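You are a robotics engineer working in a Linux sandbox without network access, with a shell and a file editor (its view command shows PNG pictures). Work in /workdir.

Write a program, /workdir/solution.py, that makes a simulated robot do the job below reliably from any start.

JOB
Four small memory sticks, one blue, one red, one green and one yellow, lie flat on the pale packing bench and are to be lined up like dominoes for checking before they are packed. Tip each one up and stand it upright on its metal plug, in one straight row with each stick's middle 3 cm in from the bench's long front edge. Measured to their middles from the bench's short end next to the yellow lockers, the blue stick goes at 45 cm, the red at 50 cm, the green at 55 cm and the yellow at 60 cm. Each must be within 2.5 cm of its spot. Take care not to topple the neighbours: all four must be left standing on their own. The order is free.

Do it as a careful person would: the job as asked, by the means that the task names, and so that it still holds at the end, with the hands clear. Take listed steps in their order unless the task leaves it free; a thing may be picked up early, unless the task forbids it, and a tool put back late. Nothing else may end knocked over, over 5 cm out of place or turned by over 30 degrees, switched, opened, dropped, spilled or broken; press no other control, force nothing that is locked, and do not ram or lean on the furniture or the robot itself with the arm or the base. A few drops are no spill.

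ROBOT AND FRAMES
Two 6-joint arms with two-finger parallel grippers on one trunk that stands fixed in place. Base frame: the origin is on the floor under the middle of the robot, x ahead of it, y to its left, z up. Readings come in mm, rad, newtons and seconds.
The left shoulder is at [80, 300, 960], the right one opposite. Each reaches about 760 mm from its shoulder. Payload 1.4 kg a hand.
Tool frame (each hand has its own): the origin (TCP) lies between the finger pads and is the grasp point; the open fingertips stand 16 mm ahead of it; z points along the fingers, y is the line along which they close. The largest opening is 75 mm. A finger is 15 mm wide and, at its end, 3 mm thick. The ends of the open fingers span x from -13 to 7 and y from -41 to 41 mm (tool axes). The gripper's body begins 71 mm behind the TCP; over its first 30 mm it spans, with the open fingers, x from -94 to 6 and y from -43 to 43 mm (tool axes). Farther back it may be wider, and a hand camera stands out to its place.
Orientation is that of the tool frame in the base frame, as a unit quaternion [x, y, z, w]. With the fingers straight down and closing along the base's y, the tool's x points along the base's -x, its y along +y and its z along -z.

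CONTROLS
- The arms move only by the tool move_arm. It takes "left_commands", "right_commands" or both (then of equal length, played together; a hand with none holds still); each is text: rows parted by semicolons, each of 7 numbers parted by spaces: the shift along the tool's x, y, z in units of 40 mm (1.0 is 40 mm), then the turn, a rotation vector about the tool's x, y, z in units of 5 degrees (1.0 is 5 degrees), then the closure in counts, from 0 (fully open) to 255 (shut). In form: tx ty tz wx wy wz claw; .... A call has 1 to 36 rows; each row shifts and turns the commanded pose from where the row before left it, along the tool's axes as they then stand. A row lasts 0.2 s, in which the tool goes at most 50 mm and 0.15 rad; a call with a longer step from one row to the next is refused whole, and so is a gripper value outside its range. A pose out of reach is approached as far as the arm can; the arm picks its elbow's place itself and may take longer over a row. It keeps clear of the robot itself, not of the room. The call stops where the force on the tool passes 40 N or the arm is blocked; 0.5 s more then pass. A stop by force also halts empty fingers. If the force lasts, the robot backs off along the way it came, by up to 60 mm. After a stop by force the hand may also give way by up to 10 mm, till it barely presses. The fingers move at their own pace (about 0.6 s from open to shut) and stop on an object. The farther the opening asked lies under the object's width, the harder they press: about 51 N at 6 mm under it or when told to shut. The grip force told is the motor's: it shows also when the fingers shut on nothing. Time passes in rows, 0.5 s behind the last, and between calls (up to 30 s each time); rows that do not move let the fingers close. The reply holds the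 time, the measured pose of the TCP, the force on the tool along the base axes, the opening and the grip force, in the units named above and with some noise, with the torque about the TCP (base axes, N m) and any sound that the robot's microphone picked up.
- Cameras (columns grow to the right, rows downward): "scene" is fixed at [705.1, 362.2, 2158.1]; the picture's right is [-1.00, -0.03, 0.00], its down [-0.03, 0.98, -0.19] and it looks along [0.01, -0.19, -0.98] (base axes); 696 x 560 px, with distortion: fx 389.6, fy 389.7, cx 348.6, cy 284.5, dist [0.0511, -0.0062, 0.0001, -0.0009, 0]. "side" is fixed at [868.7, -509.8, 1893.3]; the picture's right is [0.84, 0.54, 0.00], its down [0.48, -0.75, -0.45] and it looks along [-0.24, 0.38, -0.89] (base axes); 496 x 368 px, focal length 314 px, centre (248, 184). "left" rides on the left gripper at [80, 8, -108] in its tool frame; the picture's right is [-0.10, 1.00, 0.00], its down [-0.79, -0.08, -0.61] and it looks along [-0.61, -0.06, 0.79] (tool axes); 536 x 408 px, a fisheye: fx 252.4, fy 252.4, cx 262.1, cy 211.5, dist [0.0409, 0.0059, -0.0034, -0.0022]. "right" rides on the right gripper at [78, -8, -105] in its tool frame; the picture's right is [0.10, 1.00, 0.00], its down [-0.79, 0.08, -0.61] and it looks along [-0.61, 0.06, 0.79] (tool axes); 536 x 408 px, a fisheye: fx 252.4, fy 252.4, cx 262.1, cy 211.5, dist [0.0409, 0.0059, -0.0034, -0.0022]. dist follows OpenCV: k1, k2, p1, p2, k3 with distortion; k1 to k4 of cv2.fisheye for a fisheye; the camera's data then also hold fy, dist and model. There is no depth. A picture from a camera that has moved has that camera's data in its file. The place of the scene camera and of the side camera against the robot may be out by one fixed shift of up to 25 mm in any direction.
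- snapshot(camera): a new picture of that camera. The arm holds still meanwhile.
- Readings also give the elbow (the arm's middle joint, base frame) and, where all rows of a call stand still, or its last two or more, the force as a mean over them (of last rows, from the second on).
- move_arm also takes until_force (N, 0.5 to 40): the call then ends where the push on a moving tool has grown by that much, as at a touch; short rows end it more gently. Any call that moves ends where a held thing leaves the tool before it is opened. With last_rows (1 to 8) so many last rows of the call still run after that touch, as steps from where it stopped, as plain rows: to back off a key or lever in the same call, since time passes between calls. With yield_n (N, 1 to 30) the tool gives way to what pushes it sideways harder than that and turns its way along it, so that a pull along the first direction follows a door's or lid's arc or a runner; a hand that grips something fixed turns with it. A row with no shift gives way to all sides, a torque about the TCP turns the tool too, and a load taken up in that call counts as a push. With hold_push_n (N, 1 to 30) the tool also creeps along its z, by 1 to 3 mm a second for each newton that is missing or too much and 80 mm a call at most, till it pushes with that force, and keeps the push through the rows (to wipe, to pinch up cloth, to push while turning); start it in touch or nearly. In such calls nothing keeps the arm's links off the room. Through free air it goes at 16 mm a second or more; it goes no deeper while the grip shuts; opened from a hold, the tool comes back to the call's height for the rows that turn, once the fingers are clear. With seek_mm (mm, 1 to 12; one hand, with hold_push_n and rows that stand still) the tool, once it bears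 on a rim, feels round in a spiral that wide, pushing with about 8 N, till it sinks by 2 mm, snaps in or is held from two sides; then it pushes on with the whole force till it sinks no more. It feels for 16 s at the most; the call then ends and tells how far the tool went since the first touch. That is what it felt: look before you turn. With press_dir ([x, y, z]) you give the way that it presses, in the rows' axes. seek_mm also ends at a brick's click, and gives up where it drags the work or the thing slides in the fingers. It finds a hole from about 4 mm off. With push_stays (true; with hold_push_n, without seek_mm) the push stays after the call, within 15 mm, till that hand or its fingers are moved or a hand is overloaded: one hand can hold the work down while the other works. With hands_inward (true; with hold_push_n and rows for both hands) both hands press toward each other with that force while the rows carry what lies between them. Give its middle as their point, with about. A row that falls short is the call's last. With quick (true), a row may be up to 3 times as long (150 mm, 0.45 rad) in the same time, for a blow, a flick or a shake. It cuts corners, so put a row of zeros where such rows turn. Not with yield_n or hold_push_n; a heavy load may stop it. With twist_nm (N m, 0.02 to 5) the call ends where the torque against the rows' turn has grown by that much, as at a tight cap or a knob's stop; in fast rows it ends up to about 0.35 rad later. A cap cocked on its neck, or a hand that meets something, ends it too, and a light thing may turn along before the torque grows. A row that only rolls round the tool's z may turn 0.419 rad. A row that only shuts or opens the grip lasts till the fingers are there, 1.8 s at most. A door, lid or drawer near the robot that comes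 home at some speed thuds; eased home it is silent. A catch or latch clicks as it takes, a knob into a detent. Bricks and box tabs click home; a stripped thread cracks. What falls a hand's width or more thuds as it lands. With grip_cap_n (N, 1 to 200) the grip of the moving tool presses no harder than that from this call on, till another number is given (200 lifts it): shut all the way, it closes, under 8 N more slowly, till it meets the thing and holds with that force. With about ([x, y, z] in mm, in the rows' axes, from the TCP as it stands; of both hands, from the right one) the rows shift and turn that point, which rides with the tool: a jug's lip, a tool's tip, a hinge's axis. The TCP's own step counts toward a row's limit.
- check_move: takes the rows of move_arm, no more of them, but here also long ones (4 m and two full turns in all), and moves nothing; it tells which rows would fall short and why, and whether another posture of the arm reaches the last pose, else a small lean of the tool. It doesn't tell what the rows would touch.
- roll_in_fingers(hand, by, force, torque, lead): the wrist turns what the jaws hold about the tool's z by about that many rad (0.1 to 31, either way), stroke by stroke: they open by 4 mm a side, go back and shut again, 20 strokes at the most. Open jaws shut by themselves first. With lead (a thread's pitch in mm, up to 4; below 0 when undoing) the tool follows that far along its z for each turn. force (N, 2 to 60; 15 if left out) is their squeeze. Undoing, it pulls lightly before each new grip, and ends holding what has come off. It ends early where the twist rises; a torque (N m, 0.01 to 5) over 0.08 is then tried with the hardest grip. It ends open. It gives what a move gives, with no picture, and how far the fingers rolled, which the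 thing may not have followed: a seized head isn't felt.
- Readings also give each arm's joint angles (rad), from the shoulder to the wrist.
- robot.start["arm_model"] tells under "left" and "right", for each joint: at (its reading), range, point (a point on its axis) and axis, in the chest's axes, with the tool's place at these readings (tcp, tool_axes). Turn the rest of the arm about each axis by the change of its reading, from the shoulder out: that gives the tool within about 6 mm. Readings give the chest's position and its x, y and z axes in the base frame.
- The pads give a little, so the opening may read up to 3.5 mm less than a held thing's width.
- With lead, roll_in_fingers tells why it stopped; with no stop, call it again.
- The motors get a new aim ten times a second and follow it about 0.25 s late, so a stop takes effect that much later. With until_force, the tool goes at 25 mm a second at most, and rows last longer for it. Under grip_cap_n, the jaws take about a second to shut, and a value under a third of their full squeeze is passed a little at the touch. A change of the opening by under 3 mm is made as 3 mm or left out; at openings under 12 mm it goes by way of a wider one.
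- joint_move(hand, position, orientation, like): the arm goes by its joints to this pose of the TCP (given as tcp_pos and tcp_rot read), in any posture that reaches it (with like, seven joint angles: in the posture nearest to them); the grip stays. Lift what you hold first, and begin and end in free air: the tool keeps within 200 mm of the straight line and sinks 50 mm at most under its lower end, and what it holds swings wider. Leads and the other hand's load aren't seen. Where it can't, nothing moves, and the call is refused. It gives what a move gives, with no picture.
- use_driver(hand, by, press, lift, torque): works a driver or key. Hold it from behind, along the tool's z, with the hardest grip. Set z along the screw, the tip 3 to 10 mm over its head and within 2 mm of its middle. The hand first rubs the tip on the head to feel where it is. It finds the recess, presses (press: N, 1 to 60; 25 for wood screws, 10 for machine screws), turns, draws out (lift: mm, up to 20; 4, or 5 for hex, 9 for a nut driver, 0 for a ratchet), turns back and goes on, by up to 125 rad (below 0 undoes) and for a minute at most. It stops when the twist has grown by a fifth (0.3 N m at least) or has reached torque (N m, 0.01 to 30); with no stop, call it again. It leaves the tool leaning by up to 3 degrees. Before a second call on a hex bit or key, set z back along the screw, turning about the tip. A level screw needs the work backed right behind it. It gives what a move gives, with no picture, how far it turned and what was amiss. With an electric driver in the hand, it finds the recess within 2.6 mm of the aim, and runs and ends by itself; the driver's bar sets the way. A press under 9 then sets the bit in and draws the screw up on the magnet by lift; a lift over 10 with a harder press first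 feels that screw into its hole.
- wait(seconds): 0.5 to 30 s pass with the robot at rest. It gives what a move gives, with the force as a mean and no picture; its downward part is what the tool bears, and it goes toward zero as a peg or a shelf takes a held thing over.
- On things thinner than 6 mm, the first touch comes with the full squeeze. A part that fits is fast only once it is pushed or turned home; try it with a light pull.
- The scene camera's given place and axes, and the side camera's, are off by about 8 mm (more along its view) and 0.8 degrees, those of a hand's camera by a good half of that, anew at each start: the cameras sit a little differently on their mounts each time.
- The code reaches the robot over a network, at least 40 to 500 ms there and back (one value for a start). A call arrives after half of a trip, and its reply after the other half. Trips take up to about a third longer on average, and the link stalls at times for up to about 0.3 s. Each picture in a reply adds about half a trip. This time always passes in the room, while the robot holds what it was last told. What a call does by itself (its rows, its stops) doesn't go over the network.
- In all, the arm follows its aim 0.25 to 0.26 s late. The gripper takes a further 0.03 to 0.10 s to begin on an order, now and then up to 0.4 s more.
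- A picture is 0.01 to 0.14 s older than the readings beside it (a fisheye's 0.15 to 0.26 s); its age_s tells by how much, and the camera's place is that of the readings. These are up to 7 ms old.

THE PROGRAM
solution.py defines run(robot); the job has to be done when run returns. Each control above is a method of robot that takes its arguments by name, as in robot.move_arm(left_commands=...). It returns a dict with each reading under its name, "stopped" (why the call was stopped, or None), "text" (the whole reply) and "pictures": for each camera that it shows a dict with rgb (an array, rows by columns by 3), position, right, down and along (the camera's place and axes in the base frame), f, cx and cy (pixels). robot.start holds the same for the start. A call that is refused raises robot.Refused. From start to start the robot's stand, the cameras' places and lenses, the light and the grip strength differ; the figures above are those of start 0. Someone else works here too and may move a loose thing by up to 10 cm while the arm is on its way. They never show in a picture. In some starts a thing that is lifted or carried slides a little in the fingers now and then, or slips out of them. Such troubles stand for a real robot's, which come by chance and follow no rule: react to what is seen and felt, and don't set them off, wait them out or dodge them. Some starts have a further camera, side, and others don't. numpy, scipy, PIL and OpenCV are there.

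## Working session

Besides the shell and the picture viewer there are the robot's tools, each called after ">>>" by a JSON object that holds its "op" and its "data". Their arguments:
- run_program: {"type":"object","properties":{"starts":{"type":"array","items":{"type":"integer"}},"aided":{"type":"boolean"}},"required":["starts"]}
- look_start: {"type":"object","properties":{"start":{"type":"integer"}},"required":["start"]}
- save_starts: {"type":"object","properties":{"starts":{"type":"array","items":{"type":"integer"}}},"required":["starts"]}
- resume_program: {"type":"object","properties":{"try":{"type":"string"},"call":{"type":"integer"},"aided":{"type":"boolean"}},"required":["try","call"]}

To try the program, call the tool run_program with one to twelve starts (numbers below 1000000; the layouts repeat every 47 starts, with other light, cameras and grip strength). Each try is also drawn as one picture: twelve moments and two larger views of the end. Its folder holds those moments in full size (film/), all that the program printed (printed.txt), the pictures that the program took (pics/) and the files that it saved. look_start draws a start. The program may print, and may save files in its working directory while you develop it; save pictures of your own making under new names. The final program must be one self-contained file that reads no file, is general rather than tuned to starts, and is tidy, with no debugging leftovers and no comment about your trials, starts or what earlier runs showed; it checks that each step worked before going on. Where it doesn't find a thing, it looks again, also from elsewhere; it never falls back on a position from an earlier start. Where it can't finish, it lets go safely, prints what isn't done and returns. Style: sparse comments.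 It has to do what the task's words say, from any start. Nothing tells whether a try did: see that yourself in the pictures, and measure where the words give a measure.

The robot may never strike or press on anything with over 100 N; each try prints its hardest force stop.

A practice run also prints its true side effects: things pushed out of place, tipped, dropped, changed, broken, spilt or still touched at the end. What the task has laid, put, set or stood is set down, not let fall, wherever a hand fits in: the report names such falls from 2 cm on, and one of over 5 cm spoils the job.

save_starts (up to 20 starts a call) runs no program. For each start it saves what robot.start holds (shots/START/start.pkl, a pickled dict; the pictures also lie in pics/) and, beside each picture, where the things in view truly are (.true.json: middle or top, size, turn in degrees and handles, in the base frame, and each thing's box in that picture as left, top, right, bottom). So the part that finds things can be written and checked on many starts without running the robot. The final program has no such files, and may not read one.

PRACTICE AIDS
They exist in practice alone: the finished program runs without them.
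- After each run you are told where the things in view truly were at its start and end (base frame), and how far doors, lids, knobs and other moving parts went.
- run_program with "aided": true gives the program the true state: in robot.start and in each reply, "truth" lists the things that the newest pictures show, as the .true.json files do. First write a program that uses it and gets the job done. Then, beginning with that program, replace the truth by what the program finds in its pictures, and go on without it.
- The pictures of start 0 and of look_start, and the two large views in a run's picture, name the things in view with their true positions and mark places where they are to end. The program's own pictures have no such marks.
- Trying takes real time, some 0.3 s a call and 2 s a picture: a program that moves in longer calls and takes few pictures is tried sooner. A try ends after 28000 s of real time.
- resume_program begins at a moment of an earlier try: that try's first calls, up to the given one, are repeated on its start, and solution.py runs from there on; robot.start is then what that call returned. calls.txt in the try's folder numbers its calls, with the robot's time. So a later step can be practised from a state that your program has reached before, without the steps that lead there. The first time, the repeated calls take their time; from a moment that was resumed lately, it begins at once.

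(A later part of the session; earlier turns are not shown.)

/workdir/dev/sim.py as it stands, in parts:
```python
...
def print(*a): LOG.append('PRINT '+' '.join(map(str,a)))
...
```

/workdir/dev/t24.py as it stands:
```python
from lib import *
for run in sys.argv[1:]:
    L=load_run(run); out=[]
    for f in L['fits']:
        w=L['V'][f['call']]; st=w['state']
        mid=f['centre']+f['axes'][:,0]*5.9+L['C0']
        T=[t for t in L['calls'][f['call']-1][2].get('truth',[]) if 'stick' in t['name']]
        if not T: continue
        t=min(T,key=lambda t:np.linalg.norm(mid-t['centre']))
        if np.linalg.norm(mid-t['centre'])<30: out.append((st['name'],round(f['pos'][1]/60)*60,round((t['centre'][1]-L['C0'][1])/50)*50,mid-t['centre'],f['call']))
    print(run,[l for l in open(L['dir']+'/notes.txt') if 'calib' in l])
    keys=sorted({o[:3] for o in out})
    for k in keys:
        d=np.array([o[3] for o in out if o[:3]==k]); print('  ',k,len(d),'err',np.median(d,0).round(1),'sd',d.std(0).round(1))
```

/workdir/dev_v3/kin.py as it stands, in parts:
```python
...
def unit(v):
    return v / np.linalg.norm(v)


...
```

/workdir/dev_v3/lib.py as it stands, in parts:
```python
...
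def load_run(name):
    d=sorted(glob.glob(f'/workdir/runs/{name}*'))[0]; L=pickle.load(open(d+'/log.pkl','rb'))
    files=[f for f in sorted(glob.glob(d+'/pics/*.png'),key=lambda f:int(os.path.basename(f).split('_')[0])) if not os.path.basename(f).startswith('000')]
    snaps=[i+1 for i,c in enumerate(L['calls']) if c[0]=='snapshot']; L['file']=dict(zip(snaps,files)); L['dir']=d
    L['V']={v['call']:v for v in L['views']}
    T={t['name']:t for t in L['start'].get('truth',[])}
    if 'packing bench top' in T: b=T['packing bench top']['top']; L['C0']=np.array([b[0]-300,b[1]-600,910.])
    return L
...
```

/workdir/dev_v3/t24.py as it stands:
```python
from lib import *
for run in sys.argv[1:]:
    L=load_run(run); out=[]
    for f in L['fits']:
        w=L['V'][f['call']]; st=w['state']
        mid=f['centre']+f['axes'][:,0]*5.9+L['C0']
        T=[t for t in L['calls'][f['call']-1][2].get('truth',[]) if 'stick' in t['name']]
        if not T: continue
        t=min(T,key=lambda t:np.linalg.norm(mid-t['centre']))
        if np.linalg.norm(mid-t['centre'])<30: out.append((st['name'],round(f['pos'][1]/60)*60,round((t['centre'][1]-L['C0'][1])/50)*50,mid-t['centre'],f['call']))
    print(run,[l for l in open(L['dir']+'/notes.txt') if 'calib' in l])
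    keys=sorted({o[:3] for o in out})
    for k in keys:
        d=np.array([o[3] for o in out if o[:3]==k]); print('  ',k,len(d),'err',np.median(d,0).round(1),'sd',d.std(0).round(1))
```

```bash
cd /workdir/dev; ls ../runs | tail -30; python t24.py $(ls ../runs | grep '^015' | head -12)
```

```text
012_start4
012_start7
012_start8
012_start9
013_start16
013_start17
013_start18
013_start19
013_start20
013_start21
013_start22
013_start23
014_start16
014_start19
014_start20
014_start21
014_start24
014_start25
015_start26
015_start27
015_start28
015_start29
015_start30
015_start31
015_start32
015_start33
015_start34
015_start35
015_start36
015_start37
015_start26 ['246 calib [ 0.1 -0.3  0.4 -0.2  0.7 -3.5] [-1.8 -2.   7.1] [-481.5  355.7 -909.3] res [0.5 1.4 2.4 6.2] drag [ -2.6 -11.  -10.8  -3.9  -3.   -2.3   5.6  11.4   6.    7.    7.4   6.9]\n', '246 calib [-0.1  0.2  0.4  4.4 -1.  -1.2] [-0.9 -4.7  2.2] [-463.3  362.5 -910.4] res [0.5 1.2 2.  3.4] drag [ -3.1 -10.6 -12.   -2.9  -9.4  -4.1   2.4  13.2   3.8   8.2   6.7   5.5]\n']
   ('left', 420, 300) 17 err [-0.5  3.9  1. ] sd [1.3 2.5 1.6]
   ('left', 480, 100) 1 err [  5.9 -21.6  -9.4] sd [0. 0. 0.]
   ('left', 480, 150) 1 err [  6.2 -20.7  -9.6] sd [0. 0. 0.]
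   ('left', 480, 200) 1 err [  2.2 -10.6  -4.9] sd [0. 0. 0.]
   ('left', 480, 250) 1 err [  3.6 -12.7  -6.7] sd [0. 0. 0.]
   ('left', 480, 450) 4 err [ 1.   7.4 -0.1] sd [0.3 0.7 0.6]
   ('left', 480, 500) 4 err [ 1.7  7.  -0.7] sd [0.3 0.9 0.5]
   ('left', 540, 450) 1 err [ 4.2  9.9 -1. ] sd [0. 0. 0.]
   ('left', 540, 500) 1 err [ 4.8 10.5 -1.5] sd [0. 0. 0.]
   ('left', 540, 550) 5 err [ 2.1  5.9 -0.8] sd [0.7 2.  0.6]
   ('left', 540, 600) 1 err [ 3.8 11.6 -1.8] sd [0. 0. 0.]
   ('left', 600, 600) 4 err [ 1.1  4.7 -1.3] sd [0.3 0.4 0.4]
   ('right', 60, 100) 5 err [-0.1  2.2 -0.1] sd [0.4 0.9 0.3]
   ('right', 60, 150) 1 err [ 0.8  1.7 -0.5] sd [0. 0. 0.]
   ('right', 120, 100) 2 err [-0.4  1.7  0.6] sd [0.2 1.  0.8]
   ('right', 120, 150) 4 err [-0.5  3.4  0.5] sd [0.6 1.8 0.7]
   ('right', 120, 200) 5 err [-1.1  2.   0.7] sd [0.9 1.7 1. ]
   ('right', 120, 250) 2 err [-1.8 -0.1  1.7] sd [1.5 2.5 0.4]
   ('right', 180, 250) 3 err [-0.6  2.7  1.2] sd [0.6 0.3 0.5]
   ('right', 240, 450) 2 err [-0.4  6.8  1.9] sd [0.9 0.5 0.4]
   ('right', 300, 500) 2 err [-1.1  6.9  2.6] sd [0.4 0.6 0.4]
   ('right', 360, 550) 2 err [-1.8  6.6  3.3] sd [0.  0.2 0.2]
   ('right', 360, 600) 2 err [-3.4  5.9  4.7] sd [0.4 0.2 0.4]
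015_start27 ['241 calib [ 0.3 -0.5  1.  -0.3  1.4 -1.5] [-0.4 -2.7  2.3] [-529.   353.5 -908.9] res [0.3 0.6 1.  1.5] drag [ -4.3 -15.7  -2.6  -8.8 -10.   -5.    2.5   7.4   9.9   2.5   7.2   3.5]\n', '241 calib [-0.9  0.7  0.2 -1.9 -3.3 -0.3] [-2.1 -0.5  1.2] [-538.   362.3 -903. ] res [0.6 1.1 1.7 2.9] drag [ -2.5 -12.   -8.4  -6.5  -8.1  -4.9   4.6  12.4   4.9   7.7   5.5   5.3]\n']
   ('left', 360, 300) 10 err [-0.4  4.9  1.7] sd [0.8 1.3 0.4]
   ('left', 420, 300) 8 err [2.7 1.9 0.4] sd [1.4 3.3 0.9]
   ('left', 480, 100) 1 err [  8.1 -15.4  -6. ] sd [0. 0. 0.]
   ('left', 480, 150) 1 err [  8.4 -15.1  -6.6] sd [0. 0. 0.]
   ('left', 480, 200) 1 err [ 6.4 -9.4 -3.9] sd [0. 0. 0.]
   ('left', 480, 250) 1 err [ 4.9 -6.9 -2.7] sd [0. 0. 0.]
   ('left', 480, 450) 4 err [ 1.8  7.6 -0.2] sd [0.3 0.3 0.3]
   ('left', 480, 500) 4 err [ 1.6  8.4 -0.2] sd [0.5 0.9 0.4]
   ('left', 540, 450) 1 err [ 4.2 10.2 -1.3] sd [0. 0. 0.]
   ('left', 540, 500) 1 err [ 4.7 10.6 -1.6] sd [0. 0. 0.]
   ('left', 540, 550) 5 err [ 2.  10.5 -1.1] sd [0.8 1.  0.2]
   ('left', 540, 600) 1 err [ 2.8 11.  -1.4] sd [0. 0. 0.]
   ('left', 600, 600) 4 err [ 2.   7.9 -2. ] sd [0.5 0.4 0.3]
   ('right', 60, 100) 3 err [0.  0.9 0. ] sd [0.4 1.1 0.3]
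   ('right', 60, 150) 1 err [ 0.8 -0.   0.3] sd [0. 0. 0.]
   ('right', 120, 100) 2 err [ 1.  -0.3 -1. ] sd [0.2 0.3 0.6]
   ('right', 120, 150) 4 err [-0.1  0.3  0.8] sd [1.2 1.6 0.3]
   ('right', 120, 200) 5 err [-0.1  0.1  0.2] sd [1.9 1.9 0.7]
   ('right', 120, 250) 2 err [-2.9 -3.3  1.3] sd [2.7 2.3 1.1]
   ('right', 180, 250) 4 err [0.7 1.4 0.1] sd [0.4 1.2 0.4]
   ('right', 240, 450) 2 err [ 0.4  4.2 -1.2] sd [0.3 0.  0. ]
   ('right', 300, 500) 2 err [ 0.3  4.2 -0.4] sd [0.5 0.8 0.3]
   ('right', 300, 550) 2 err [ 0.6  4.4 -0.5] sd [0.  0.1 0.2]
   ('right', 360, 600) 2 err [0.1 3.7 0.4] sd [0.1 0.1 0.1]
015_start28 ['240 calib [-0.  -0.1  0.5  0.7 -2.2  2.3] [ 0.3  2.3 -6.5] [-476.3  344.2 -908.9] res [0.6 1.1 3.4 5.3] drag [ -2.4 -16.8  -2.6  -9.   -6.3  -6.    4.7   5.6  12.    3.5   7.6   3.2]\n', '240 calib [-0.1  0.1 -0.  -3.9 -0.1  2.7] [1.1 5.4 5.1] [-505.2  367.9 -905. ] res [ 0.8  1.5  2.7 70.5] drag [ -3.4 -11.2 -10.6  -3.5  -7.5  -5.9   2.7  11.8   5.1   9.3   8.    2.3]\n']
   ('left', 360, 300) 1 err [ 0.  -6.1 -3.2] sd [0. 0. 0.]
   ('left', 420, 100) 1 err [11.4 18.9 -8.7] sd [0. 0. 0.]
   ('left', 420, 150) 1 err [ 9.7 24.  -6.4] sd [0. 0. 0.]
   ('left', 420, 250) 1 err [  6.9 -22.9  -4.2] sd [0. 0. 0.]
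   ('left', 420, 300) 15 err [ 0.6  2.3 -1. ] sd [1.  3.9 1.4]
   ('left', 480, 450) 4 err [ 2.8 15.2 -0.7] sd [0.2 0.4 0.1]
   ('left', 540, 450) 1 err [ 8.5 14.7 -4.2] sd [0. 0. 0.]
   ('left', 540, 500) 5 err [ 2.8 14.7 -1.5] sd [0.3 1.6 0.3]
   ('left', 540, 550) 5 err [ 4.6 13.8 -2.6] sd [0.7 2.1 0.4]
   ('left', 540, 600) 1 err [ 1.6 18.7 -1.3] sd [0. 0. 0.]
   ('left', 600, 600) 4 err [ 5.7 12.1 -4.4] sd [0.5 0.8 0.2]
   ('right', 60, 100) 3 err [ 0.4  3.9 -1. ] sd [0.1 1.4 0.2]
   ('right', 60, 150) 1 err [ 0.6  1.2 -0.5] sd [0. 0. 0.]
   ('right', 120, 100) 2 err [ 0.2  0.5 -0.3] sd [0.  0.3 0.3]
   ('right', 120, 150) 4 err [ 0.1  2.2 -0.4] sd [0.4 2.  0.4]
   ('right', 120, 200) 5 err [-0.9  0.9  0. ] sd [1.3 2.2 0.9]
   ('right', 120, 250) 2 err [-2.3 -2.   1.7] sd [1.9 1.7 1. ]
   ('right', 180, 250) 3 err [0.2 1.6 1. ] sd [0.6 0.8 0.4]
   ('right', 240, 450) 2 err [1.1 7.4 1.2] sd [0.3 0.4 0.3]
   ('right', 300, 500) 2 err [0.4 7.9 2.5] sd [0.1 0.1 0.3]
   ('right', 300, 550) 2 err [0.3 9.  3.3] sd [0.1 0.4 0.1]
   ('right', 360, 600) 2 err [-0.6  9.4  4.7] sd [0.  0.2 0.1]
015_start29 ['226 calib [ 1.1  0.4  1.1  2.7  1.6 -2.1] [-2.4  1.3  0.8] [-467.6  350.5 -905.3] res [0.8 1.8 3.8 6.1] drag [ -2.4 -12.3 -11.9  -5.4  -7.5  -2.6   2.9  12.2   6.7   7.8   3.8   6.6]\n', '226 calib [-0.1  0.1 -0.3 -2.5  0.1  0.7] [-1.6 -0.3 -2. ] [-493.1  362.9 -908.6] res [0.5 1.1 2.  2.7] drag [ -4.1 -11.1  -9.6  -5.4  -8.8  -4.5   3.1  12.7   2.8   5.9   4.9   6.7]\n']
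   ('left', 420, 300) 16 err [-0.6  6.4  1.7] sd [0.9 1.8 0.6]
   ('left', 480, 100) 1 err [0.5 7.3 1.4] sd [0. 0. 0.]
   ('left', 480, 150) 1 err [0.5 8.5 1.7] sd [0. 0. 0.]
   ('left', 480, 200) 1 err [0.5 9.8 2.3] sd [0. 0. 0.]
   ('left', 480, 250) 1 err [-2.3 14.8  5.1] sd [0. 0. 0.]
   ('left', 480, 450) 4 err [ 0.5 11.5  0.6] sd [0.8 0.6 0.2]
   ('left', 480, 500) 4 err [ 1.4 11.1 -0.3] sd [0.7 0.2 0.3]
   ('left', 540, 450) 1 err [ 2.  15.  -0.3] sd [0. 0. 0.]
   ('left', 540, 500) 1 err [ 3.4 14.6 -1.2] sd [0. 0. 0.]
   ('left', 540, 550) 5 err [ 2.5 12.  -0.9] sd [0.8 1.8 0.3]
   ('left', 540, 600) 1 err [ 0.1 15.3 -0.3] sd [0. 0. 0.]
   ('left', 600, 600) 4 err [ 1.8 10.7 -1.9] sd [1.  0.6 0.2]
   ('right', 60, 100) 3 err [-0.   5.3 -0.5] sd [0.5 1.5 0.1]
   ('right', 120, 100) 2 err [0.6 2.3 0.2] sd [0.6 0.4 0.6]
   ('right', 120, 150) 5 err [ 0.1  3.  -0.2] sd [0.8 1.8 0.5]
   ('right', 120, 200) 3 err [-1.3  2.5  1.5] sd [1.1 1.3 1.3]
   ('right', 120, 250) 2 err [-2.   1.7  2.2] sd [0.9 1.4 0.4]
   ('right', 180, 200) 2 err [-2.4  7.2  1.2] sd [0.2 0.3 0.5]
   ('right', 180, 250) 3 err [-0.5  2.8  0.9] sd [1.1 1.3 0.6]
   ('right', 240, 450) 2 err [ 0.2 13.5  4.6] sd [0.9 0.5 0.1]
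   ('right', 300, 500) 2 err [-2.1 13.7  5.8] sd [0.4 0.4 0.3]
   ('right', 300, 550) 2 err [-2.5 16.   6. ] sd [0.  0.1 0.3]
   ('right', 360, 600) 2 err [-3.8 16.2  7.4] sd [0.3 0.4 0.1]
015_start30 ['232 calib [-0.  -0.3  1.5  1.8  1.2 -1.2] [-4.4  4.5 -6.5] [-469.4  355.6 -905.7] res [0.5 1.2 2.  3.8] drag [ -5.9 -12.3  -4.8 -10.   -6.3  -4.3   2.2  10.5   9.8   2.3   4.7   5.4]\n', '232 calib [ 0.4 -0.   0.1 -2.6  1.3  2.1] [-2.7  1.4  0.4] [-491.9  358.1 -908. ] res [0.5 1.3 2.4 9.2] drag [ -3.2 -13.1  -8.8  -3.6  -6.8  -7.2   3.1  11.7   6.3   5.3   7.2   3.7]\n']
   ('left', 420, 300) 16 err [0.5 2.1 0.6] sd [1.3 3.2 0.7]
   ('left', 480, 100) 1 err [-0.4 11.1  2.9] sd [0. 0. 0.]
   ('left', 480, 150) 1 err [ 0.  10.4  2.2] sd [0. 0. 0.]
   ('left', 480, 200) 1 err [-1.2 13.5  3.5] sd [0. 0. 0.]
   ('left', 480, 250) 1 err [-1.1 14.   3.5] sd [0. 0. 0.]
   ('left', 480, 450) 4 err [ 1.9  5.1 -1. ] sd [0.4 1.2 0.5]
   ('left', 480, 500) 4 err [ 3.  4. -2.] sd [1.1 0.4 0.5]
   ('left', 540, 450) 1 err [ 8.2  3.2 -4. ] sd [0. 0. 0.]
   ('left', 540, 500) 1 err [ 2.   7.5 -0.6] sd [0. 0. 0.]
   ('left', 540, 550) 5 err [ 3.5  3.6 -2. ] sd [0.9 2.1 0.4]
   ('left', 540, 600) 1 err [ 0.3  7.8 -0.5] sd [0. 0. 0.]
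   ('left', 600, 600) 4 err [ 3.2  0.3 -2.4] sd [1.1 0.4 0.6]
   ('right', 60, 100) 3 err [-0.5  3.1  0.4] sd [0.3 1.2 0.4]
   ('right', 60, 150) 1 err [0.8 1.  0. ] sd [0. 0. 0.]
   ('right', 120, 100) 2 err [ 0.5  0.7 -0.6] sd [0.7 0.  0.7]
   ('right', 120, 150) 4 err [-0.7  1.5  0.1] sd [0.5 1.3 0.4]
   ('right', 120, 200) 4 err [-0.4 -0.3 -0.1] sd [1.7 1.1 1.4]
   ('right', 120, 250) 2 err [-2.  -1.4  1.3] sd [1.3 0.9 0.9]
   ('right', 180, 200) 2 err [-1.4  2.3 -0.3] sd [0.2 0.2 0.8]
   ('right', 180, 250) 3 err [ 1.   0.8 -0.1] sd [0.4 0.1 0.7]
   ('right', 240, 450) 2 err [0.1 5.8 0.5] sd [0.  0.1 0.1]
   ('right', 300, 500) 2 err [-0.3  6.   1.2] sd [0.6 0.1 0.3]
   ('right', 300, 550) 2 err [-0.9  6.   1.4] sd [0.  0.3 0.1]
   ('right', 360, 600) 2 err [-1.7  3.7  2.6] sd [0.1 0.1 0.1]
015_start31 ['246 calib [ 0.8 -0.2  0.6 -3.4  1.9  0.4] [-0.5  2.3 -1.8] [-493.6  350.5 -906. ] res [0.4 1.  2.6 3.9] drag [ -2.8 -14.4  -7.2  -7.4  -6.   -2.4   3.9  10.4   8.8   1.1   5.9   4.5]\n', '246 calib [ 0.3  0.6 -0.7 -0.2 -0.3  3.2] [ 7.   1.  -0.4] [-484.4  365.4 -910.9] res [ 0.6  1.3  2.3 12.4] drag [ -4.1 -10.8 -10.   -4.9 -10.   -7.1   2.5  11.1   4.4   6.8   5.8   4.7]\n']
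   ('left', 420, 300) 17 err [-0.7  3.5 -0.1] sd [1.4 1.3 0.6]
   ('left', 480, 100) 1 err [ 2.6 -7.5 -3.2] sd [0. 0. 0.]
   ('left', 480, 150) 1 err [ 1.9 -4.9 -2.3] sd [0. 0. 0.]
   ('left', 480, 200) 1 err [ 1.2 -2.8 -1.6] sd [0. 0. 0.]
   ('left', 480, 250) 1 err [-1.   0.4  0.4] sd [0. 0. 0.]
   ('left', 480, 450) 4 err [ 1.3  6.6 -0. ] sd [0.5 0.2 0.1]
   ('left', 480, 500) 4 err [ 2.3  7.1 -0.7] sd [0.4 0.6 0.4]
   ('left', 540, 450) 1 err [ 2.8 11.1 -0.3] sd [0. 0. 0.]
   ('left', 540, 500) 1 err [ 3.4 10.7 -0.9] sd [0. 0. 0.]
   ('left', 540, 550) 5 err [ 3.4  8.2 -1.8] sd [0.6 1.6 0.7]
   ('left', 540, 600) 1 err [ 1.2 10.7 -0.4] sd [0. 0. 0.]
   ('left', 600, 600) 4 err [ 3.9  6.1 -3.7] sd [0.4 0.1 0.2]
   ('right', 60, 100) 4 err [ 1.   2.8 -0.3] sd [0.5 0.9 0.5]
   ('right', 60, 150) 1 err [ 3.2  3.7 -1.8] sd [0. 0. 0.]
   ('right', 120, 100) 2 err [0.3 2.  0.7] sd [0.3 0.7 0.9]
   ('right', 120, 150) 5 err [1.  4.5 0.9] sd [0.5 1.5 0.9]
   ('right', 120, 200) 4 err [-0.5  2.7  1.4] sd [1.5 1.2 1.3]
   ('right', 120, 250) 2 err [-2.   0.9  2.4] sd [0.6 1.3 0.4]
   ('right', 180, 200) 1 err [-1.4  4.8  0.3] sd [0. 0. 0.]
   ('right', 180, 250) 3 err [-0.1  3.9  1.3] sd [0.3 0.4 0.3]
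   ('right', 240, 450) 2 err [1.1 6.6 0.6] sd [0.3 0.1 0.1]
   ('right', 300, 500) 2 err [0.9 7.2 1.3] sd [0.  0.2 0.2]
   ('right', 300, 550) 2 err [-0.8 10.3  2.5] sd [0.1 0.2 0.1]
   ('right', 360, 600) 2 err [-0.8  9.6  3.4] sd [0.2 0.1 0.3]
015_start32 ['242 calib [ 0.5 -0.4  0.7 -1.1  1.9  3.1] [-4.1  1.   7.4] [-484.   351.2 -908.4] res [0.6 1.1 1.9 3.8] drag [ -1.  -12.4 -10.3  -7.7  -5.   -3.4   5.8  10.7   6.    8.6   8.8   5.5]\n', '242 calib [ 0.1  0.5 -0.   0.3  0.2 -2. ] [-3.7  0.7  1.8] [-480.1  355.6 -907.3] res [0.5 1.3 2.3 9.2] drag [ -5.5 -13.7  -4.8  -8.1  -8.7  -5.6   2.2  10.2  12.    2.5   3.7   3.5]\n']
   ('left', 360, 300) 1 err [-1.7 -1.6  0.6] sd [0. 0. 0.]
   ('left', 420, 300) 18 err [-0.7  1.2  1.1] sd [3.2 6.1 2.4]
   ('left', 480, 100) 1 err [ 2.8 -2.7 -2.3] sd [0. 0. 0.]
   ('left', 480, 150) 1 err [ 2.7 -0.8 -2.1] sd [0. 0. 0.]
   ('left', 480, 200) 1 err [-0.3  7.5  2. ] sd [0. 0. 0.]
   ('left', 480, 250) 1 err [ 3.7  1.  -3. ] sd [0. 0. 0.]
   ('left', 480, 450) 4 err [ 1.5  4.8 -0.1] sd [0.3 0.4 0.2]
   ('left', 480, 500) 4 err [ 2.   4.  -0.3] sd [0.2 0.4 0.4]
   ('left', 540, 450) 1 err [ 4.8  7.5 -1.3] sd [0. 0. 0.]
   ('left', 540, 500) 1 err [ 5.2  8.3 -1.6] sd [0. 0. 0.]
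   ('left', 540, 550) 5 err [ 2.4  1.8 -1. ] sd [0.8 2.9 0.4]
   ('left', 540, 600) 1 err [ 2.7  9.3 -1.1] sd [0. 0. 0.]
   ('left', 600, 600) 4 err [ 2.9  1.3 -2.3] sd [0.5 0.4 0.4]
   ('right', 60, 100) 3 err [-0.7  1.9  0. ] sd [0.6 0.7 0.6]
   ('right', 60, 150) 1 err [ 0.9  0.9 -0.6] sd [0. 0. 0.]
   ('right', 120, 100) 2 err [ 1.1 -0.3 -0.9] sd [0.3 0.4 0. ]
   ('right', 120, 150) 4 err [ 0.   1.1 -0.3] sd [0.9 1.7 0.5]
   ('right', 120, 200) 5 err [-0.6 -0.1  0. ] sd [1.2 1.9 0.8]
   ('right', 120, 250) 2 err [-1.9 -2.9  1.3] sd [2.8 1.3 1.8]
   ('right', 180, 250) 3 err [1.2 0.9 0.2] sd [0.4 0.5 0.3]
   ('right', 240, 450) 2 err [-0.   5.4  0.7] sd [0.2 0.7 0.2]
   ('right', 300, 500) 2 err [-0.4  4.3  1.9] sd [0.4 0.4 0.3]
   ('right', 360, 550) 2 err [-1.9  3.6  3.3] sd [0.1 0.3 0.1]
   ('right', 360, 600) 2 err [-1.9  3.6  3.5] sd [0.  0.  0.3]
015_start33 ['246 calib [ 0.1  0.2  0.7  0.6 -1.   2.2] [ 0.4  2.9 -7.3] [-477.4  346.3 -905.6] res [0.5 1.1 2.4 3.5] drag [ -1.5 -11.3 -10.4  -7.1  -5.6  -3.9   3.3  12.2   7.9   6.3   5.9   5.7]\n', '246 calib [ 0.5  0.4 -0.8 -1.7  1.   3.1] [ 2.1  1.7 -2.3] [-492.3  363.2 -909.6] res [0.5 1.  1.9 2.6] drag [-3.2 -9.9 -8.9 -8.  -6.4 -5.9  4.6 13.6  7.2  2.5  8.5  3.9]\n']
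   ('left', 420, 300) 16 err [-0.9  5.4  0.8] sd [1.5 1.9 0.7]
   ('left', 480, 100) 1 err [ 0.8 -0.9 -1. ] sd [0. 0. 0.]
   ('left', 480, 150) 1 err [ 2.3 -3.3 -2.2] sd [0. 0. 0.]
   ('left', 480, 200) 1 err [ 1.   0.6 -0.5] sd [0. 0. 0.]
   ('left', 480, 250) 1 err [-1.2  4.3  1.6] sd [0. 0. 0.]
   ('left', 480, 450) 4 err [0.8 8.4 0. ] sd [0.3 0.6 0.2]
   ('left', 480, 500) 4 err [ 1.1  8.4 -0.4] sd [0.3 0.3 0.2]
   ('left', 540, 450) 1 err [ 1.5 11.  -0.7] sd [0. 0. 0.]
   ('left', 540, 500) 1 err [ 1.  11.6 -0.7] sd [0. 0. 0.]
   ('left', 540, 550) 5 err [ 0.6  8.5 -0.5] sd [0.7 1.4 0.4]
   ('left', 540, 600) 1 err [ 0.4 11.  -0.5] sd [0. 0. 0.]
   ('left', 600, 600) 4 err [ 2.7  8.4 -2.1] sd [0.3 0.3 0.3]
   ('right', 60, 100) 3 err [ 0.3  3.4 -0. ] sd [0.5 0.9 0.2]
   ('right', 120, 100) 2 err [ 1.1  0.9 -0.6] sd [0.2 0.  0.4]
   ('right', 120, 150) 5 err [ 0.6  2.1 -0.1] sd [0.6 1.6 0.3]
   ('right', 120, 200) 4 err [-0.9  1.2  0.5] sd [1.2 1.9 0.9]
   ('right', 120, 250) 2 err [-1.8 -0.6  1.5] sd [1.6 1.2 0.9]
   ('right', 180, 200) 1 err [-2.   4.1  0.6] sd [0. 0. 0.]
   ('right', 180, 250) 3 err [1.1 1.1 0.1] sd [0.2 0.8 0.2]
   ('right', 240, 450) 2 err [0.2 9.  1.4] sd [0.4 0.4 0.2]
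   ('right', 300, 500) 2 err [-0.5  8.7  2.2] sd [0.4 0.4 0.4]
   ('right', 300, 550) 2 err [-1.8  9.1  2.9] sd [0.3 0.7 0.1]
   ('right', 360, 600) 2 err [-2.2  9.9  3. ] sd [0.2 0.6 0.3]
015_start34 ['213 calib [-0.3  0.2  0.  -0.5 -1.2  0.5] [ 4.4 -1.5 -3.2] [-485.5  349.1 -907.1] res [0.5 1.1 2.2 3.5] drag [ -4.4 -11.4 -11.7  -3.1  -5.9  -5.3   4.4  12.    4.5   8.3   6.3   3.1]\n', '213 calib [-0.2  0.2 -0.5 -1.7 -1.6 -3.7] [ 8.1  0.4 -7. ] [-489.5  361.  -910.2] res [0.5 1.  1.9 9.1] drag [ -5.6 -12.6  -8.5  -7.7  -8.9  -4.9   2.4  10.6   9.8   4.3   3.9   5.7]\n']
   ('left', 420, 300) 16 err [-0.5  4.3  0.5] sd [1.6 3.7 0.9]
   ('left', 480, 100) 1 err [ 2.2 -7.8 -2.9] sd [0. 0. 0.]
   ('left', 480, 150) 1 err [ 2.3 -7.1 -3.1] sd [0. 0. 0.]
   ('left', 480, 200) 1 err [-0.2  0.1 -0.2] sd [0. 0. 0.]
   ('left', 480, 250) 1 err [-3.2  4.4  2.7] sd [0. 0. 0.]
   ('left', 480, 450) 4 err [ 0.7  8.2 -0.1] sd [0.2 0.6 0.3]
   ('left', 480, 500) 4 err [ 1.4  9.1 -0.2] sd [0.9 0.4 0.4]
   ('left', 540, 450) 1 err [ 2.3 12.1 -0.7] sd [0. 0. 0.]
   ('left', 540, 500) 1 err [ 2.1 11.4 -0.9] sd [0. 0. 0.]
   ('left', 540, 550) 5 err [ 2.1  9.  -1.3] sd [0.5 1.3 0.4]
   ('left', 540, 600) 1 err [-0.6 11.2  0.1] sd [0. 0. 0.]
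   ('left', 600, 600) 4 err [ 2.6  8.9 -3.3] sd [0.4 0.4 0.2]
   ('right', 60, 100) 3 err [-0.8  3.1  0.5] sd [0.7 1.2 0.5]
   ('right', 60, 150) 1 err [-0.2  1.7 -2.5] sd [0. 0. 0.]
   ('right', 120, 100) 2 err [0.8 2.  0.1] sd [1.2 0.4 1.4]
   ('right', 120, 150) 4 err [-0.6  3.   0.4] sd [0.6 1.1 0.6]
   ('right', 120, 200) 5 err [-1.4  2.2  0.9] sd [0.8 1.2 0.9]
   ('right', 120, 250) 2 err [-2.5  0.7  2.5] sd [1.6 1.9 0.7]
   ('right', 180, 250) 3 err [-0.1  2.8  0.9] sd [0.1 0.4 0.2]
   ('right', 240, 450) 2 err [0.8 8.  1.4] sd [0.2 0.8 0.1]
   ('right', 300, 500) 2 err [0.8 9.3 1.7] sd [0.4 0.9 0.2]
   ('right', 300, 550) 2 err [0.2 9.6 2.3] sd [0.1 0.4 0.2]
   ('right', 360, 600) 2 err [-0.   9.4  3. ] sd [0.4 0.3 0.3]
015_start35 ['256 calib [-0.1 -0.   0.4 -1.5 -1.2 -0.8] [ 5.9 -1.2 -2.5] [-487.2  348.6 -907. ] res [0.6 1.3 3.5 5.5] drag [ -3.4 -11.7 -10.2  -5.3  -5.7  -7.    3.4  12.    4.8   9.    5.5   3.8]\n', '256 calib [-0.4  0.3  0.4  0.1 -1.9 -1.1] [-5.5 -0.7  1.7] [-478.9  363.4 -907.3] res [0.6 1.2 2.4 4.1] drag [ -2.8 -10.5  -8.5  -6.5  -5.3  -6.3   2.7  11.7   6.7   3.3   7.4   7.4]\n']
   ('left', 420, 300) 19 err [-0.1  6.3  1.7] sd [1.4 1.7 0.5]
   ('left', 480, 100) 1 err [  8.6 -20.2  -7.7] sd [0. 0. 0.]
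   ('left', 480, 150) 1 err [  7.1 -15.9  -6.6] sd [0. 0. 0.]
   ('left', 480, 200) 1 err [  7.8 -15.5  -6.7] sd [0. 0. 0.]
   ('left', 480, 250) 1 err [  8.7 -16.2  -7.8] sd [0. 0. 0.]
   ('left', 480, 450) 4 err [0.4 9.8 0.5] sd [0.7 0.6 0.5]
   ('left', 480, 500) 4 err [ 1.5  9.9 -0.4] sd [1.  0.4 0.5]
   ('left', 540, 450) 1 err [ 8.1  8.2 -3.9] sd [0. 0. 0.]
   ('left', 540, 500) 1 err [ 3.6 12.6 -1.1] sd [0. 0. 0.]
   ('left', 540, 550) 5 err [ 2.8 10.2 -1.7] sd [1.3 1.  0.8]
   ('left', 540, 600) 1 err [ 3.1 13.3 -1.3] sd [0. 0. 0.]
   ('left', 600, 600) 4 err [ 2.5  9.7 -2.3] sd [0.8 0.8 0.3]
   ('right', 60, 100) 3 err [-0.2  4.5 -0.7] sd [0.1 1.3 0.3]
   ('right', 60, 150) 1 err [ 0.9  2.3 -1.2] sd [0. 0. 0.]
   ('right', 120, 100) 2 err [-0.2  2.5  1. ] sd [0.9 1.2 1.5]
   ('right', 120, 150) 4 err [-1.1  3.8 -0. ] sd [0.6 1.3 1.2]
   ('right', 120, 200) 5 err [-1.2  3.3  0.6] sd [0.6 1.4 1.2]
   ('right', 120, 250) 2 err [-3.2  0.7  3.3] sd [1.9 3.  0.4]
   ('right', 180, 250) 3 err [-0.2  4.2  1.2] sd [0.2 0.9 0.4]
   ('right', 240, 450) 2 err [ 0.5 10.3  2.1] sd [0.5 0.1 0.1]
   ('right', 300, 500) 2 err [-0.2 10.1  3.6] sd [0.6 0.2 0.1]
   ('right', 300, 550) 2 err [-0.9 11.3  4.4] sd [0.3 0.1 0. ]
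   ('right', 360, 600) 2 err [-1.7 11.4  6.1] sd [0.3 0.3 0. ]
015_start36 ['271 calib [-0.2  0.3 -0.1 -1.7 -1.1  0.7] [-5.8  1.3  6.2] [-490.7  349.4 -906.6] res [0.5 1.  1.5 2.7] drag [ -5.3 -14.2  -2.6  -9.4  -9.2  -4.5   2.8   5.8  10.    2.7   4.1   3.7]\n', '271 calib [ 0.3  0.3 -0.5 -2.1  1.3  0.7] [-0.6  2.6 -0.7] [-493.   365.  -907.7] res [ 0.7  1.4  2.4 25.4] drag [ -0.7 -10.4 -10.5  -1.   -5.4  -4.3   5.6  11.    1.2  10.    9.2   5.5]\n']
   ('left', 420, 250) 1 err [-1.2  7.8  3.4] sd [0. 0. 0.]
   ('left', 420, 300) 19 err [-0.5  7.   2.4] sd [1.4 2.7 1. ]
   ('left', 480, 100) 1 err [ 4.6 -0.8 -2.3] sd [0. 0. 0.]
   ('left', 480, 150) 1 err [ 4.8 -0.5 -2.8] sd [0. 0. 0.]
   ('left', 480, 200) 1 err [1.9 7.8 1. ] sd [0. 0. 0.]
   ('left', 480, 250) 1 err [ 4.   4.8 -1.8] sd [0. 0. 0.]
   ('left', 480, 300) 2 err [1.  7.3 1.1] sd [0.8 0.2 0.2]
   ('left', 480, 450) 4 err [ 1.8 13.3 -0. ] sd [0.4 0.6 0. ]
   ('left', 480, 500) 1 err [ 3.  13.8 -0.6] sd [0. 0. 0.]
   ('left', 540, 450) 1 err [ 3.5 15.4 -1.1] sd [0. 0. 0.]
   ('left', 540, 500) 4 err [ 2.8 13.7 -0.2] sd [1.1 0.9 0.5]
   ('left', 540, 550) 5 err [ 2.  11.9 -0.5] sd [1.  2.4 0.4]
   ('left', 540, 600) 1 err [ 5.  17.7 -1.8] sd [0. 0. 0.]
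   ('left', 600, 600) 4 err [ 2.1 10.9 -0.8] sd [0.2 0.2 0.4]
   ('right', 60, 100) 3 err [-0.3  4.3  0. ] sd [0.6 1.  0.4]
   ('right', 120, 100) 2 err [0.6 2.8 0.7] sd [1.1 0.9 1.6]
   ('right', 120, 150) 5 err [-0.2  3.8  0.1] sd [0.5 1.2 0.8]
   ('right', 120, 200) 3 err [-1.4  3.   1.6] sd [0.7 0.9 1.3]
   ('right', 120, 250) 2 err [-2.1  2.2  2.5] sd [1.2 2.  0.1]
   ('right', 180, 200) 2 err [-1.7  5.2  0.6] sd [0.1 0.2 0.1]
   ('right', 180, 250) 4 err [2.1 4.2 0.4] sd [0.7 0.4 0.6]
   ('right', 240, 450) 2 err [ 2.6 12.9  0.4] sd [0.3 0.  0.1]
   ('right', 300, 500) 2 err [ 2.5 13.4  1.2] sd [0.1 0.  0.2]
   ('right', 360, 550) 2 err [ 1.3 13.1  1.8] sd [0.  0.5 0.1]
   ('right', 360, 600) 2 err [-0.4 13.   2.2] sd [0.1 0.3 0.1]
015_start37 ['244 calib [ 0.4 -0.2  0.8  0.2  0.1  3.2] [2.1 4.1 1.8] [-477.4  345.8 -908.6] res [0.4 0.8 1.4 2.6] drag [ -3.5 -11.7 -10.3 -10.   -6.7  -5.4   2.7  11.4   6.9   7.4   5.9   5.9]\n', '244 calib [-0.2  0.2  0.1  1.3 -1.2  0.9] [-2.3  2.1 -2.7] [-475.4  362.2 -909.5] res [0.5 1.1 2.2 8.4] drag [ -2.8 -11.9  -9.3  -6.5  -7.8  -5.6   1.7  11.3   6.5   4.5   4.8   4.5]\n']
   ('left', 420, 300) 18 err [-0.5  2.9 -0.1] sd [1.3 1.9 0.5]
   ('left', 480, 100) 1 err [ 2.4 -9.4 -4.1] sd [0. 0. 0.]
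   ('left', 480, 150) 1 err [ 1.6 -7.  -3.4] sd [0. 0. 0.]
   ('left', 480, 200) 1 err [ 1.7 -6.2 -3.2] sd [0. 0. 0.]
   ('left', 480, 250) 1 err [-0.1 -2.3 -1. ] sd [0. 0. 0.]
   ('left', 480, 450) 4 err [ 1.7  7.1 -0.3] sd [0.9 0.1 0.5]
   ('left', 480, 500) 4 err [ 1.9  7.7 -0.7] sd [0.7 0.5 0.6]
   ('left', 540, 450) 1 err [ 5.7  6.2 -3.6] sd [0. 0. 0.]
   ('left', 540, 500) 1 err [ 2.  10.4 -1. ] sd [0. 0. 0.]
   ('left', 540, 550) 5 err [ 2.6  7.6 -1.7] sd [1.2 1.  0.7]
   ('left', 540, 600) 1 err [ 1.  10.5 -1. ] sd [0. 0. 0.]
   ('left', 600, 600) 4 err [ 3.2  7.5 -3.2] sd [0.5 0.2 0.3]
   ('right', 60, 100) 3 err [0.3 2.9 0.1] sd [0.2 1.1 0.3]
   ('right', 120, 100) 2 err [ 0.6 -0.4 -0.9] sd [0.1 0.1 0.3]
   ('right', 120, 150) 5 err [ 0.3  0.5 -0.5] sd [0.5 1.9 0.5]
   ('right', 120, 200) 4 err [ 0.1 -1.  -0. ] sd [2.7 1.6 1.7]
   ('right', 120, 250) 2 err [-2.2 -3.4  1.1] sd [2.1 1.  1.3]
   ('right', 180, 200) 1 err [-0.4  3.  -0.4] sd [0. 0. 0.]
   ('right', 180, 250) 4 err [0.7 0.7 0.2] sd [0.4 0.4 0.6]
   ('right', 240, 450) 2 err [-1.3  4.6  0.9] sd [0.1 0.2 0.2]
   ('right', 300, 500) 2 err [-1.4  5.3  1.1] sd [0.4 0.  0.1]
   ('right', 300, 550) 2 err [-2.2  5.8  1.1] sd [0.5 0.1 0.2]
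   ('right', 360, 600) 2 err [-2.   5.5  1.8] sd [0.3 0.3 0.2]
```

```bash
cd /workdir/dev; cat > t32.py <<'EOF'
from lib import *
from multiprocessing import Pool
# hand-over sequences: list of (views) + following hold fit
def seqs(L):
    out=[];cur=[]
    for f in L['fits']:
        if not f.get('args'): continue
        st=L['V'][f['call']]['state']; colour,exp,d,k=f['args']
        if st['name']!='left': continue
        if st['width']>15 and exp[1][2,0]>-.9:
            if d[0]==8: cur=[]
            cur.append(f)
        elif st['width']<15 and cur:
            out.append((cur,f)); cur=[]
    return out
def local(L,f,p=None):
    # in the camera's axes
    return f['cam'].T@((f['centre'] if p is None else p)-f['pos'])
if __name__=='__main__':
    rows=[]
    for p in sys.argv[1:]:
      for d in sorted(glob.glob(f'/workdir/runs/{p}*')):
        L=load_run(os.path.basename(d))
        for cur,h in seqs(L):
            last=cur[-1]; sight=unit(last['centre']-last['pos'])
            ref=last['pos']+last['cam']@local(L,h)
            e=[(f['centre']-ref)@sight for f in cur]; e0=(cur[0]['args'][1][0]-ref)@sight
            lat=last['cam'].T@(last['centre']-ref-sight*e[-1])
            print(os.path.basename(d),cur[0]['call'],cur[0]['args'][0].ljust(6),'offered %5.1f'%e0,'seen',np.round(e,1),'lat',lat.round(1))
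            rows.append((e0,e[0],e[1],e[-1]))
    rows=np.array(rows); print(rows.mean(0),rows.std(0),np.abs(rows).max(0))
EOF
python t32.py 015 013
```

```text
015_start26 36 yellow offered   6.1 seen [ 6.4  4.6 -0.6 -2.2] lat [0.5 0.1 0. ]
015_start26 97 green  offered  -0.4 seen [-0.5  0.9  1.1] lat [-0.5  0.7  0.1]
015_start26 150 red    offered  -1.1 seen [0.6 1.  1.3] lat [-0.9  0.9  0.1]
015_start26 210 blue   offered   0.5 seen [2.  2.7 1.1] lat [0.1 0.9 0.1]
015_start27 35 yellow offered   3.0 seen [6.  4.9 3.6] lat [-0.4  0.7  0.1]
015_start27 88 green  offered   1.3 seen [-1.1  4.3  2. ] lat [0.8 0.6 0.1]
015_start27 141 red    offered   6.7 seen [ 4.1 11.5  4.4  1.   0.1] lat [ 0.8 -0.  -0. ]
015_start27 201 blue   offered   0.5 seen [-1.4  3.   0.2] lat [1.5 0.2 0. ]
015_start28 33 yellow offered -11.7 seen [ 0.2 -4.2 -2.9] lat [-2.4  0.1 -0.1]
015_start28 91 green  offered  -3.6 seen [-2.3  0.5  1.5] lat [-1.7  0.5 -0. ]
015_start28 145 red    offered  -1.9 seen [2.5 3.6 3.4] lat [ 0.2 -1.8 -0.2]
015_start28 195 blue   offered  -0.8 seen [-0.2  1.5  1.5] lat [-2.7  0.5 -0.1]
015_start29 27 yellow offered  -2.7 seen [1.7 1.9 2.1] lat [ 2.1 -0.3 -0.1]
015_start29 82 green  offered  -2.2 seen [-1.6 -1.1  1. ] lat [ 0.9 -0.1 -0. ]
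015_start29 136 red    offered  -3.1 seen [-0.2  0.7  0.6] lat [-0.2 -0.4 -0.1]
015_start29 191 blue   offered  -1.9 seen [0.2 0.6 1.2] lat [1.2 0.2 0. ]
015_start30 29 yellow offered   4.9 seen [ 6.1 -0.5 -4. ] lat [ 0.7 -0.5 -0.1]
015_start30 86 green  offered  -3.7 seen [-0.3 -0.1  0.2] lat [0.1 0.3 0.1]
015_start30 137 red    offered  -3.2 seen [-1.6 -0.4  0.3] lat [-0.1 -0.1 -0. ]
015_start30 191 blue   offered  -1.8 seen [-0.9  0.3  1.2] lat [0.8 1.2 0.2]
015_start31 35 yellow offered  -0.3 seen [-2.  -1.7 -2.4] lat [-0.6  1.1  0.1]
015_start31 90 green  offered  -1.7 seen [0.5 1.2 1. ] lat [ 1.8 -0.  -0. ]
015_start31 150 red    offered   0.4 seen [ 1.   1.6  0.7 -0.1] lat [-0.3 -0.4 -0. ]
015_start31 209 blue   offered   0.8 seen [2.9 3.3 1.8] lat [0.7 0.6 0.1]
015_start32 31 yellow offered   6.9 seen [-7.9 -2.5 -7.2 -6.4] lat [-1.2 -0.7 -0.1]
015_start32 90 green  offered  -0.7 seen [ 9.1  9.9  1.7  0.8 -0.2] lat [ 1.8 -1.6 -0.2]
015_start32 149 red    offered  -3.9 seen [ 7.9  0.1 -0.6] lat [ 1.1 -0.5 -0.1]
015_start32 200 blue   offered  -1.9 seen [-0.3 -1.6 -0.5] lat [ 0.3 -0.7 -0.1]
015_start33 35 yellow offered   0.4 seen [-7.8  2.8  1.8] lat [-0.1  0.2  0. ]
015_start33 92 green  offered  -0.2 seen [ 0.1 -0.3  0.1] lat [0.3 0.1 0. ]
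015_start33 147 red    offered  -0.7 seen [1.9 0.8 1.1] lat [-0.   1.3  0.2]
015_start33 200 blue   offered   1.3 seen [1.5 3.2 2.3] lat [0.6 2.  0.3]
015_start34 27 yellow offered  -3.7 seen [3.7 4.3 3.1] lat [-0.4  0.6  0.1]
015_start34 78 green  offered   1.0 seen [0.9 1.8 2.1] lat [0.8 0.4 0. ]
015_start34 135 red    offered  -0.1 seen [1.  2.5 1.9] lat [1.  0.2 0. ]
015_start34 177 blue   offered   0.4 seen [0.2 1.  0. ] lat [0.9 0.4 0. ]
015_start35 33 yellow offered  -0.0 seen [-7.9 -0.2 -4.9 -0.7  0.9] lat [1.1 0.3 0.1]
015_start35 94 green  offered   0.0 seen [-2.6 -1.6 -0.5] lat [-0.1  0.1  0. ]
015_start35 147 red    offered  -0.3 seen [-0.7  0.6  0.6  0.7] lat [1.5 0.4 0.1]
015_start35 212 blue   offered  -0.7 seen [-0.2  1.   0.7] lat [0.3 0.2 0. ]
015_start36 40 yellow offered   0.5 seen [ 0.5 -6.6  0.9  1. ] lat [1.7 0.6 0.1]
015_start36 93 green  offered   0.0 seen [-1.9  2.4 -0.1] lat [1.9 5.7 0.8]
015_start36 164 red    offered  -9.5 seen [-7.  -7.7 -3.7  0.3  2. ] lat [2.8 0.  0.1]
015_start36 231 blue   offered  -0.1 seen [-3.2  3.1  0.8] lat [0.4 0.1 0. ]
015_start37 37 yellow offered  -1.2 seen [ 0.8  0.4 -3.9  1.   1.4] lat [ 0.3 -0.5 -0.1]
015_start37 103 green  offered   1.0 seen [-0.6  0.8  1.2] lat [0.5 1.1 0.2]
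015_start37 154 red    offered  -0.6 seen [0.6 1.3 1.5] lat [0.4 0.5 0.1]
015_start37 205 blue   offered   0.2 seen [-0.2 -0.2  0.9] lat [0.6 1.4 0.2]
013_start16 65 yellow offered  -2.9 seen [7.  4.5 1.9] lat [-0.8  0.8  0.1]
013_start16 114 green  offered   2.1 seen [-1.7  0.1  0.2] lat [-0.9  0.   0. ]
013_start16 185 red    offered  -0.1 seen [-1.   1.2  0.6] lat [-0.7  0.7  0.1]
013_start16 299 blue   offered  -0.5 seen [0.1 0.4 0.3 0.3 0.3] lat [-1.2  0.1  0. ]
013_start17 37 yellow offered  -4.2 seen [-5.6  2.2  1.9] lat [0.7 0.3 0. ]
013_start17 99 green  offered   1.1 seen [ 1.   1.  -0.2] lat [-0.1  0.2  0. ]
013_start17 177 red    offered  -0.5 seen [0.7 2.2 1.2] lat [2.2 0.8 0.1]
013_start17 224 blue   offered  -0.9 seen [-0.8  0.8  0.8] lat [0.1 0.2 0. ]
013_start18 34 yellow offered   3.0 seen [-0.1 -0.4  0.5] lat [0.5 0.2 0. ]
013_start18 87 green  offered   3.1 seen [-0.1  0.4  0.4] lat [-0.9 -0.2 -0. ]
013_start18 252 red    offered   1.4 seen [0.4 0.8 0.5 0.3] lat [-0.5  0.4  0.1]
013_start18 309 blue   offered   1.6 seen [-0.2  1.3  0.4] lat [-0.2 -1.1 -0.2]
013_start19 30 yellow offered   2.0 seen [-3.5 -6.5 -3.1 -4.4] lat [ 0.3 -1.  -0.1]
013_start19 110 green  offered  -4.4 seen [-1.3  0.6 -0.2] lat [-0.   0.2  0. ]
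013_start19 188 red    offered  -2.5 seen [-2.4 -1.2 -3.5] lat [-1.1 -0.6 -0.1]
013_start20 29 yellow offered  -4.5 seen [ 2.8 -7.5 -5.9] lat [-1.1  0.   0. ]
013_start20 152 green  offered  -2.1 seen [1.  1.3 2.5] lat [-0.6  1.9  0.3]
013_start20 206 red    offered  -3.4 seen [-0.8 -0.5  0.7] lat [ 1.   0.1 -0. ]
013_start20 258 blue   offered  -1.8 seen [-0.9  1.5  0.1] lat [ 1.2  0.1 -0. ]
013_start21 35 yellow offered   2.8 seen [2.  1.9 2.5] lat [-0.5  0.6  0.1]
013_start21 198 green  offered   3.0 seen [1.  1.8 0.7 1.4 1.2] lat [-3.5  0.3 -0.1]
013_start21 266 red    offered   1.4 seen [1.7 2.3 1.3 1.2 1. ] lat [-5.8  0.7 -0.2]
013_start22 38 yellow offered   4.0 seen [-8.4 -1.5 -5.7 -2.5 -1.2] lat [ 1.  -0.6 -0.1]
013_start22 102 green  offered  -1.4 seen [-1.8  0.5 -0.1] lat [-0.7 -0.  -0. ]
013_start22 154 red    offered  -0.7 seen [-1.5 -0.2  0.1  0.6] lat [ 0.7 -1.  -0.1]
013_start22 210 blue   offered   0.0 seen [0.2 0.9 0.9] lat [ 0.8 -0.5 -0.1]
013_start23 31 yellow offered   2.0 seen [-5.3 -2.6 -2.8] lat [-0.1  0.2  0. ]
013_start23 84 green  offered  -3.1 seen [ 2.  -0.6  0.6] lat [0.4 0.3 0. ]
013_start23 143 red    offered  -2.2 seen [1.2 1.2 0.9] lat [ 1.1  0.1 -0. ]
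013_start23 199 blue   offered   0.2 seen [1.7 1.9 1.1] lat [ 2.5  0.3 -0. ]
[-0.45 -0.04  0.81  0.4 ] [2.94 3.27 2.92 1.83] [11.71  9.06 11.5   6.42]
```

```bash
cd /workdir/dev; cat > t33.py <<'EOF'
from lib import *
from t32 import seqs, local
S=[]
for p in sys.argv[1:]:
  for d in sorted(glob.glob(f'/workdir/runs/{p}*')):
    L=load_run(os.path.basename(d))
    for cur,h in seqs(L):
        last=cur[-1]; ref=last['pos']+last['cam']@local(L,h)
        S.append((cur,ref,unit(last['centre']-last['pos'])))
print(len(S))
def ev(name,fn):
    E=[]
    for cur,ref,sight in S:
        xs=fn(cur); E.append([(xs[1]-ref)@sight,(xs[-1]-ref)@sight, max((x-ref)@sight for x in xs[1:])])
    E=np.array(E); print(name.ljust(24),'second: mean %.1f sd %.1f min %.1f max %.1f'%(E[:,0].mean(),E[:,0].std(),E[:,0].min(),E[:,0].max()),'| last: mean %.1f sd %.1f min %.1f max %.1f'%(E[:,1].mean(),E[:,1].std(),E[:,1].min(),E[:,1].max()),'| deepest',np.sort(E[:,2])[-5:].round(1))
ev('raw',lambda cur:[f['centre'] for f in cur])
def damp(g0,g):
    def fn(cur):
        x=cur[0]['args'][1][0]; out=[]
        for i,f in enumerate(cur):
            s=unit(f['centre']-f['pos']); x=f['centre']-s*(1-(g if i else g0))*((f['centre']-x)@s); out.append(x)
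        return out
    return fn
for g0,g in ((.5,.5),(.6,.4),(.5,.33),(.7,.3),(.4,.4)): ev(f'damp {g0} {g}',damp(g0,g))
def kal(p0,lat,rng,q):
    def fn(cur):
        x=cur[0]['args'][1][0]; P=np.eye(3)*p0**2; out=[]
        for f in cur:
            s=unit(f['centre']-f['pos']); Rm=lat**2*np.eye(3)+rng**2*np.outer(s,s)
            K=P@np.linalg.inv(P+Rm); x=x+K@(f['centre']-x); P=P-K@P+q**2*np.eye(3); out.append(x)
        return out
    return fn
for a in ((5,.3,3.5,.5),(5,.3,3.5,1),(4,.3,4,.5),(4,.3,4,1),(4,.3,4,1.5)): ev(f'kal {a}',kal(*a))
EOF
python t33.py 015 013 012 014
```

```text
156
raw                      second: mean 0.8 sd 4.4 min -29.6 max 11.5 | last: mean 0.4 sd 1.7 min -6.4 max 4.3 | deepest [ 8.1  8.9  9.9 10.5 11.5]
damp 0.5 0.5             second: mean 0.3 sd 3.3 min -23.2 max 8.5 | last: mean 0.3 sd 1.9 min -8.5 max 4.2 | deepest [5.6 5.7 6.8 6.9 8.5]
damp 0.6 0.4             second: mean 0.1 sd 3.2 min -22.6 max 7.7 | last: mean 0.2 sd 2.0 min -10.4 max 4.4 | deepest [5.1 5.8 6.1 6.9 7.7]
damp 0.5 0.33            second: mean 0.1 sd 3.1 min -21.0 max 7.4 | last: mean 0.2 sd 2.0 min -11.3 max 4.3 | deepest [5.  5.5 5.9 5.9 7.4]
damp 0.7 0.3             second: mean -0.0 sd 3.2 min -22.1 max 7.1 | last: mean 0.1 sd 2.2 min -12.6 max 4.6 | deepest [5.1 5.4 5.9 6.8 7.1]
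damp 0.4 0.4             second: mean 0.2 sd 3.1 min -21.3 max 8.0 | last: mean 0.3 sd 1.9 min -9.9 max 4.1 | deepest [5.4 5.8 5.8 6.  8. ]
kal (5, 0.3, 3.5, 0.5)   second: mean 0.4 sd 3.3 min -20.3 max 8.1 | last: mean 0.5 sd 2.1 min -10.9 max 4.8 | deepest [6.1 6.3 6.4 7.6 8.1]
kal (5, 0.3, 3.5, 1)     second: mean 0.2 sd 3.3 min -22.3 max 7.7 | last: mean 0.3 sd 2.1 min -11.8 max 4.5 | deepest [5.6 5.7 6.4 7.7 7.7]
kal (4, 0.3, 4, 0.5)     second: mean 0.4 sd 3.0 min -18.3 max 7.5 | last: mean 0.5 sd 2.1 min -10.2 max 4.6 | deepest [5.8 5.9 6.3 6.8 7.5]
kal (4, 0.3, 4, 1)       second: mean 0.2 sd 3.1 min -20.4 max 7.6 | last: mean 0.3 sd 2.1 min -11.7 max 4.3 | deepest [5.5 5.6 5.8 6.4 7.6]
kal (4, 0.3, 4, 1.5)     second: mean 0.2 sd 3.1 min -21.3 max 7.8 | last: mean 0.2 sd 2.0 min -11.1 max 4.3 | deepest [5.5 5.6 6.  6.4 7.8]
```

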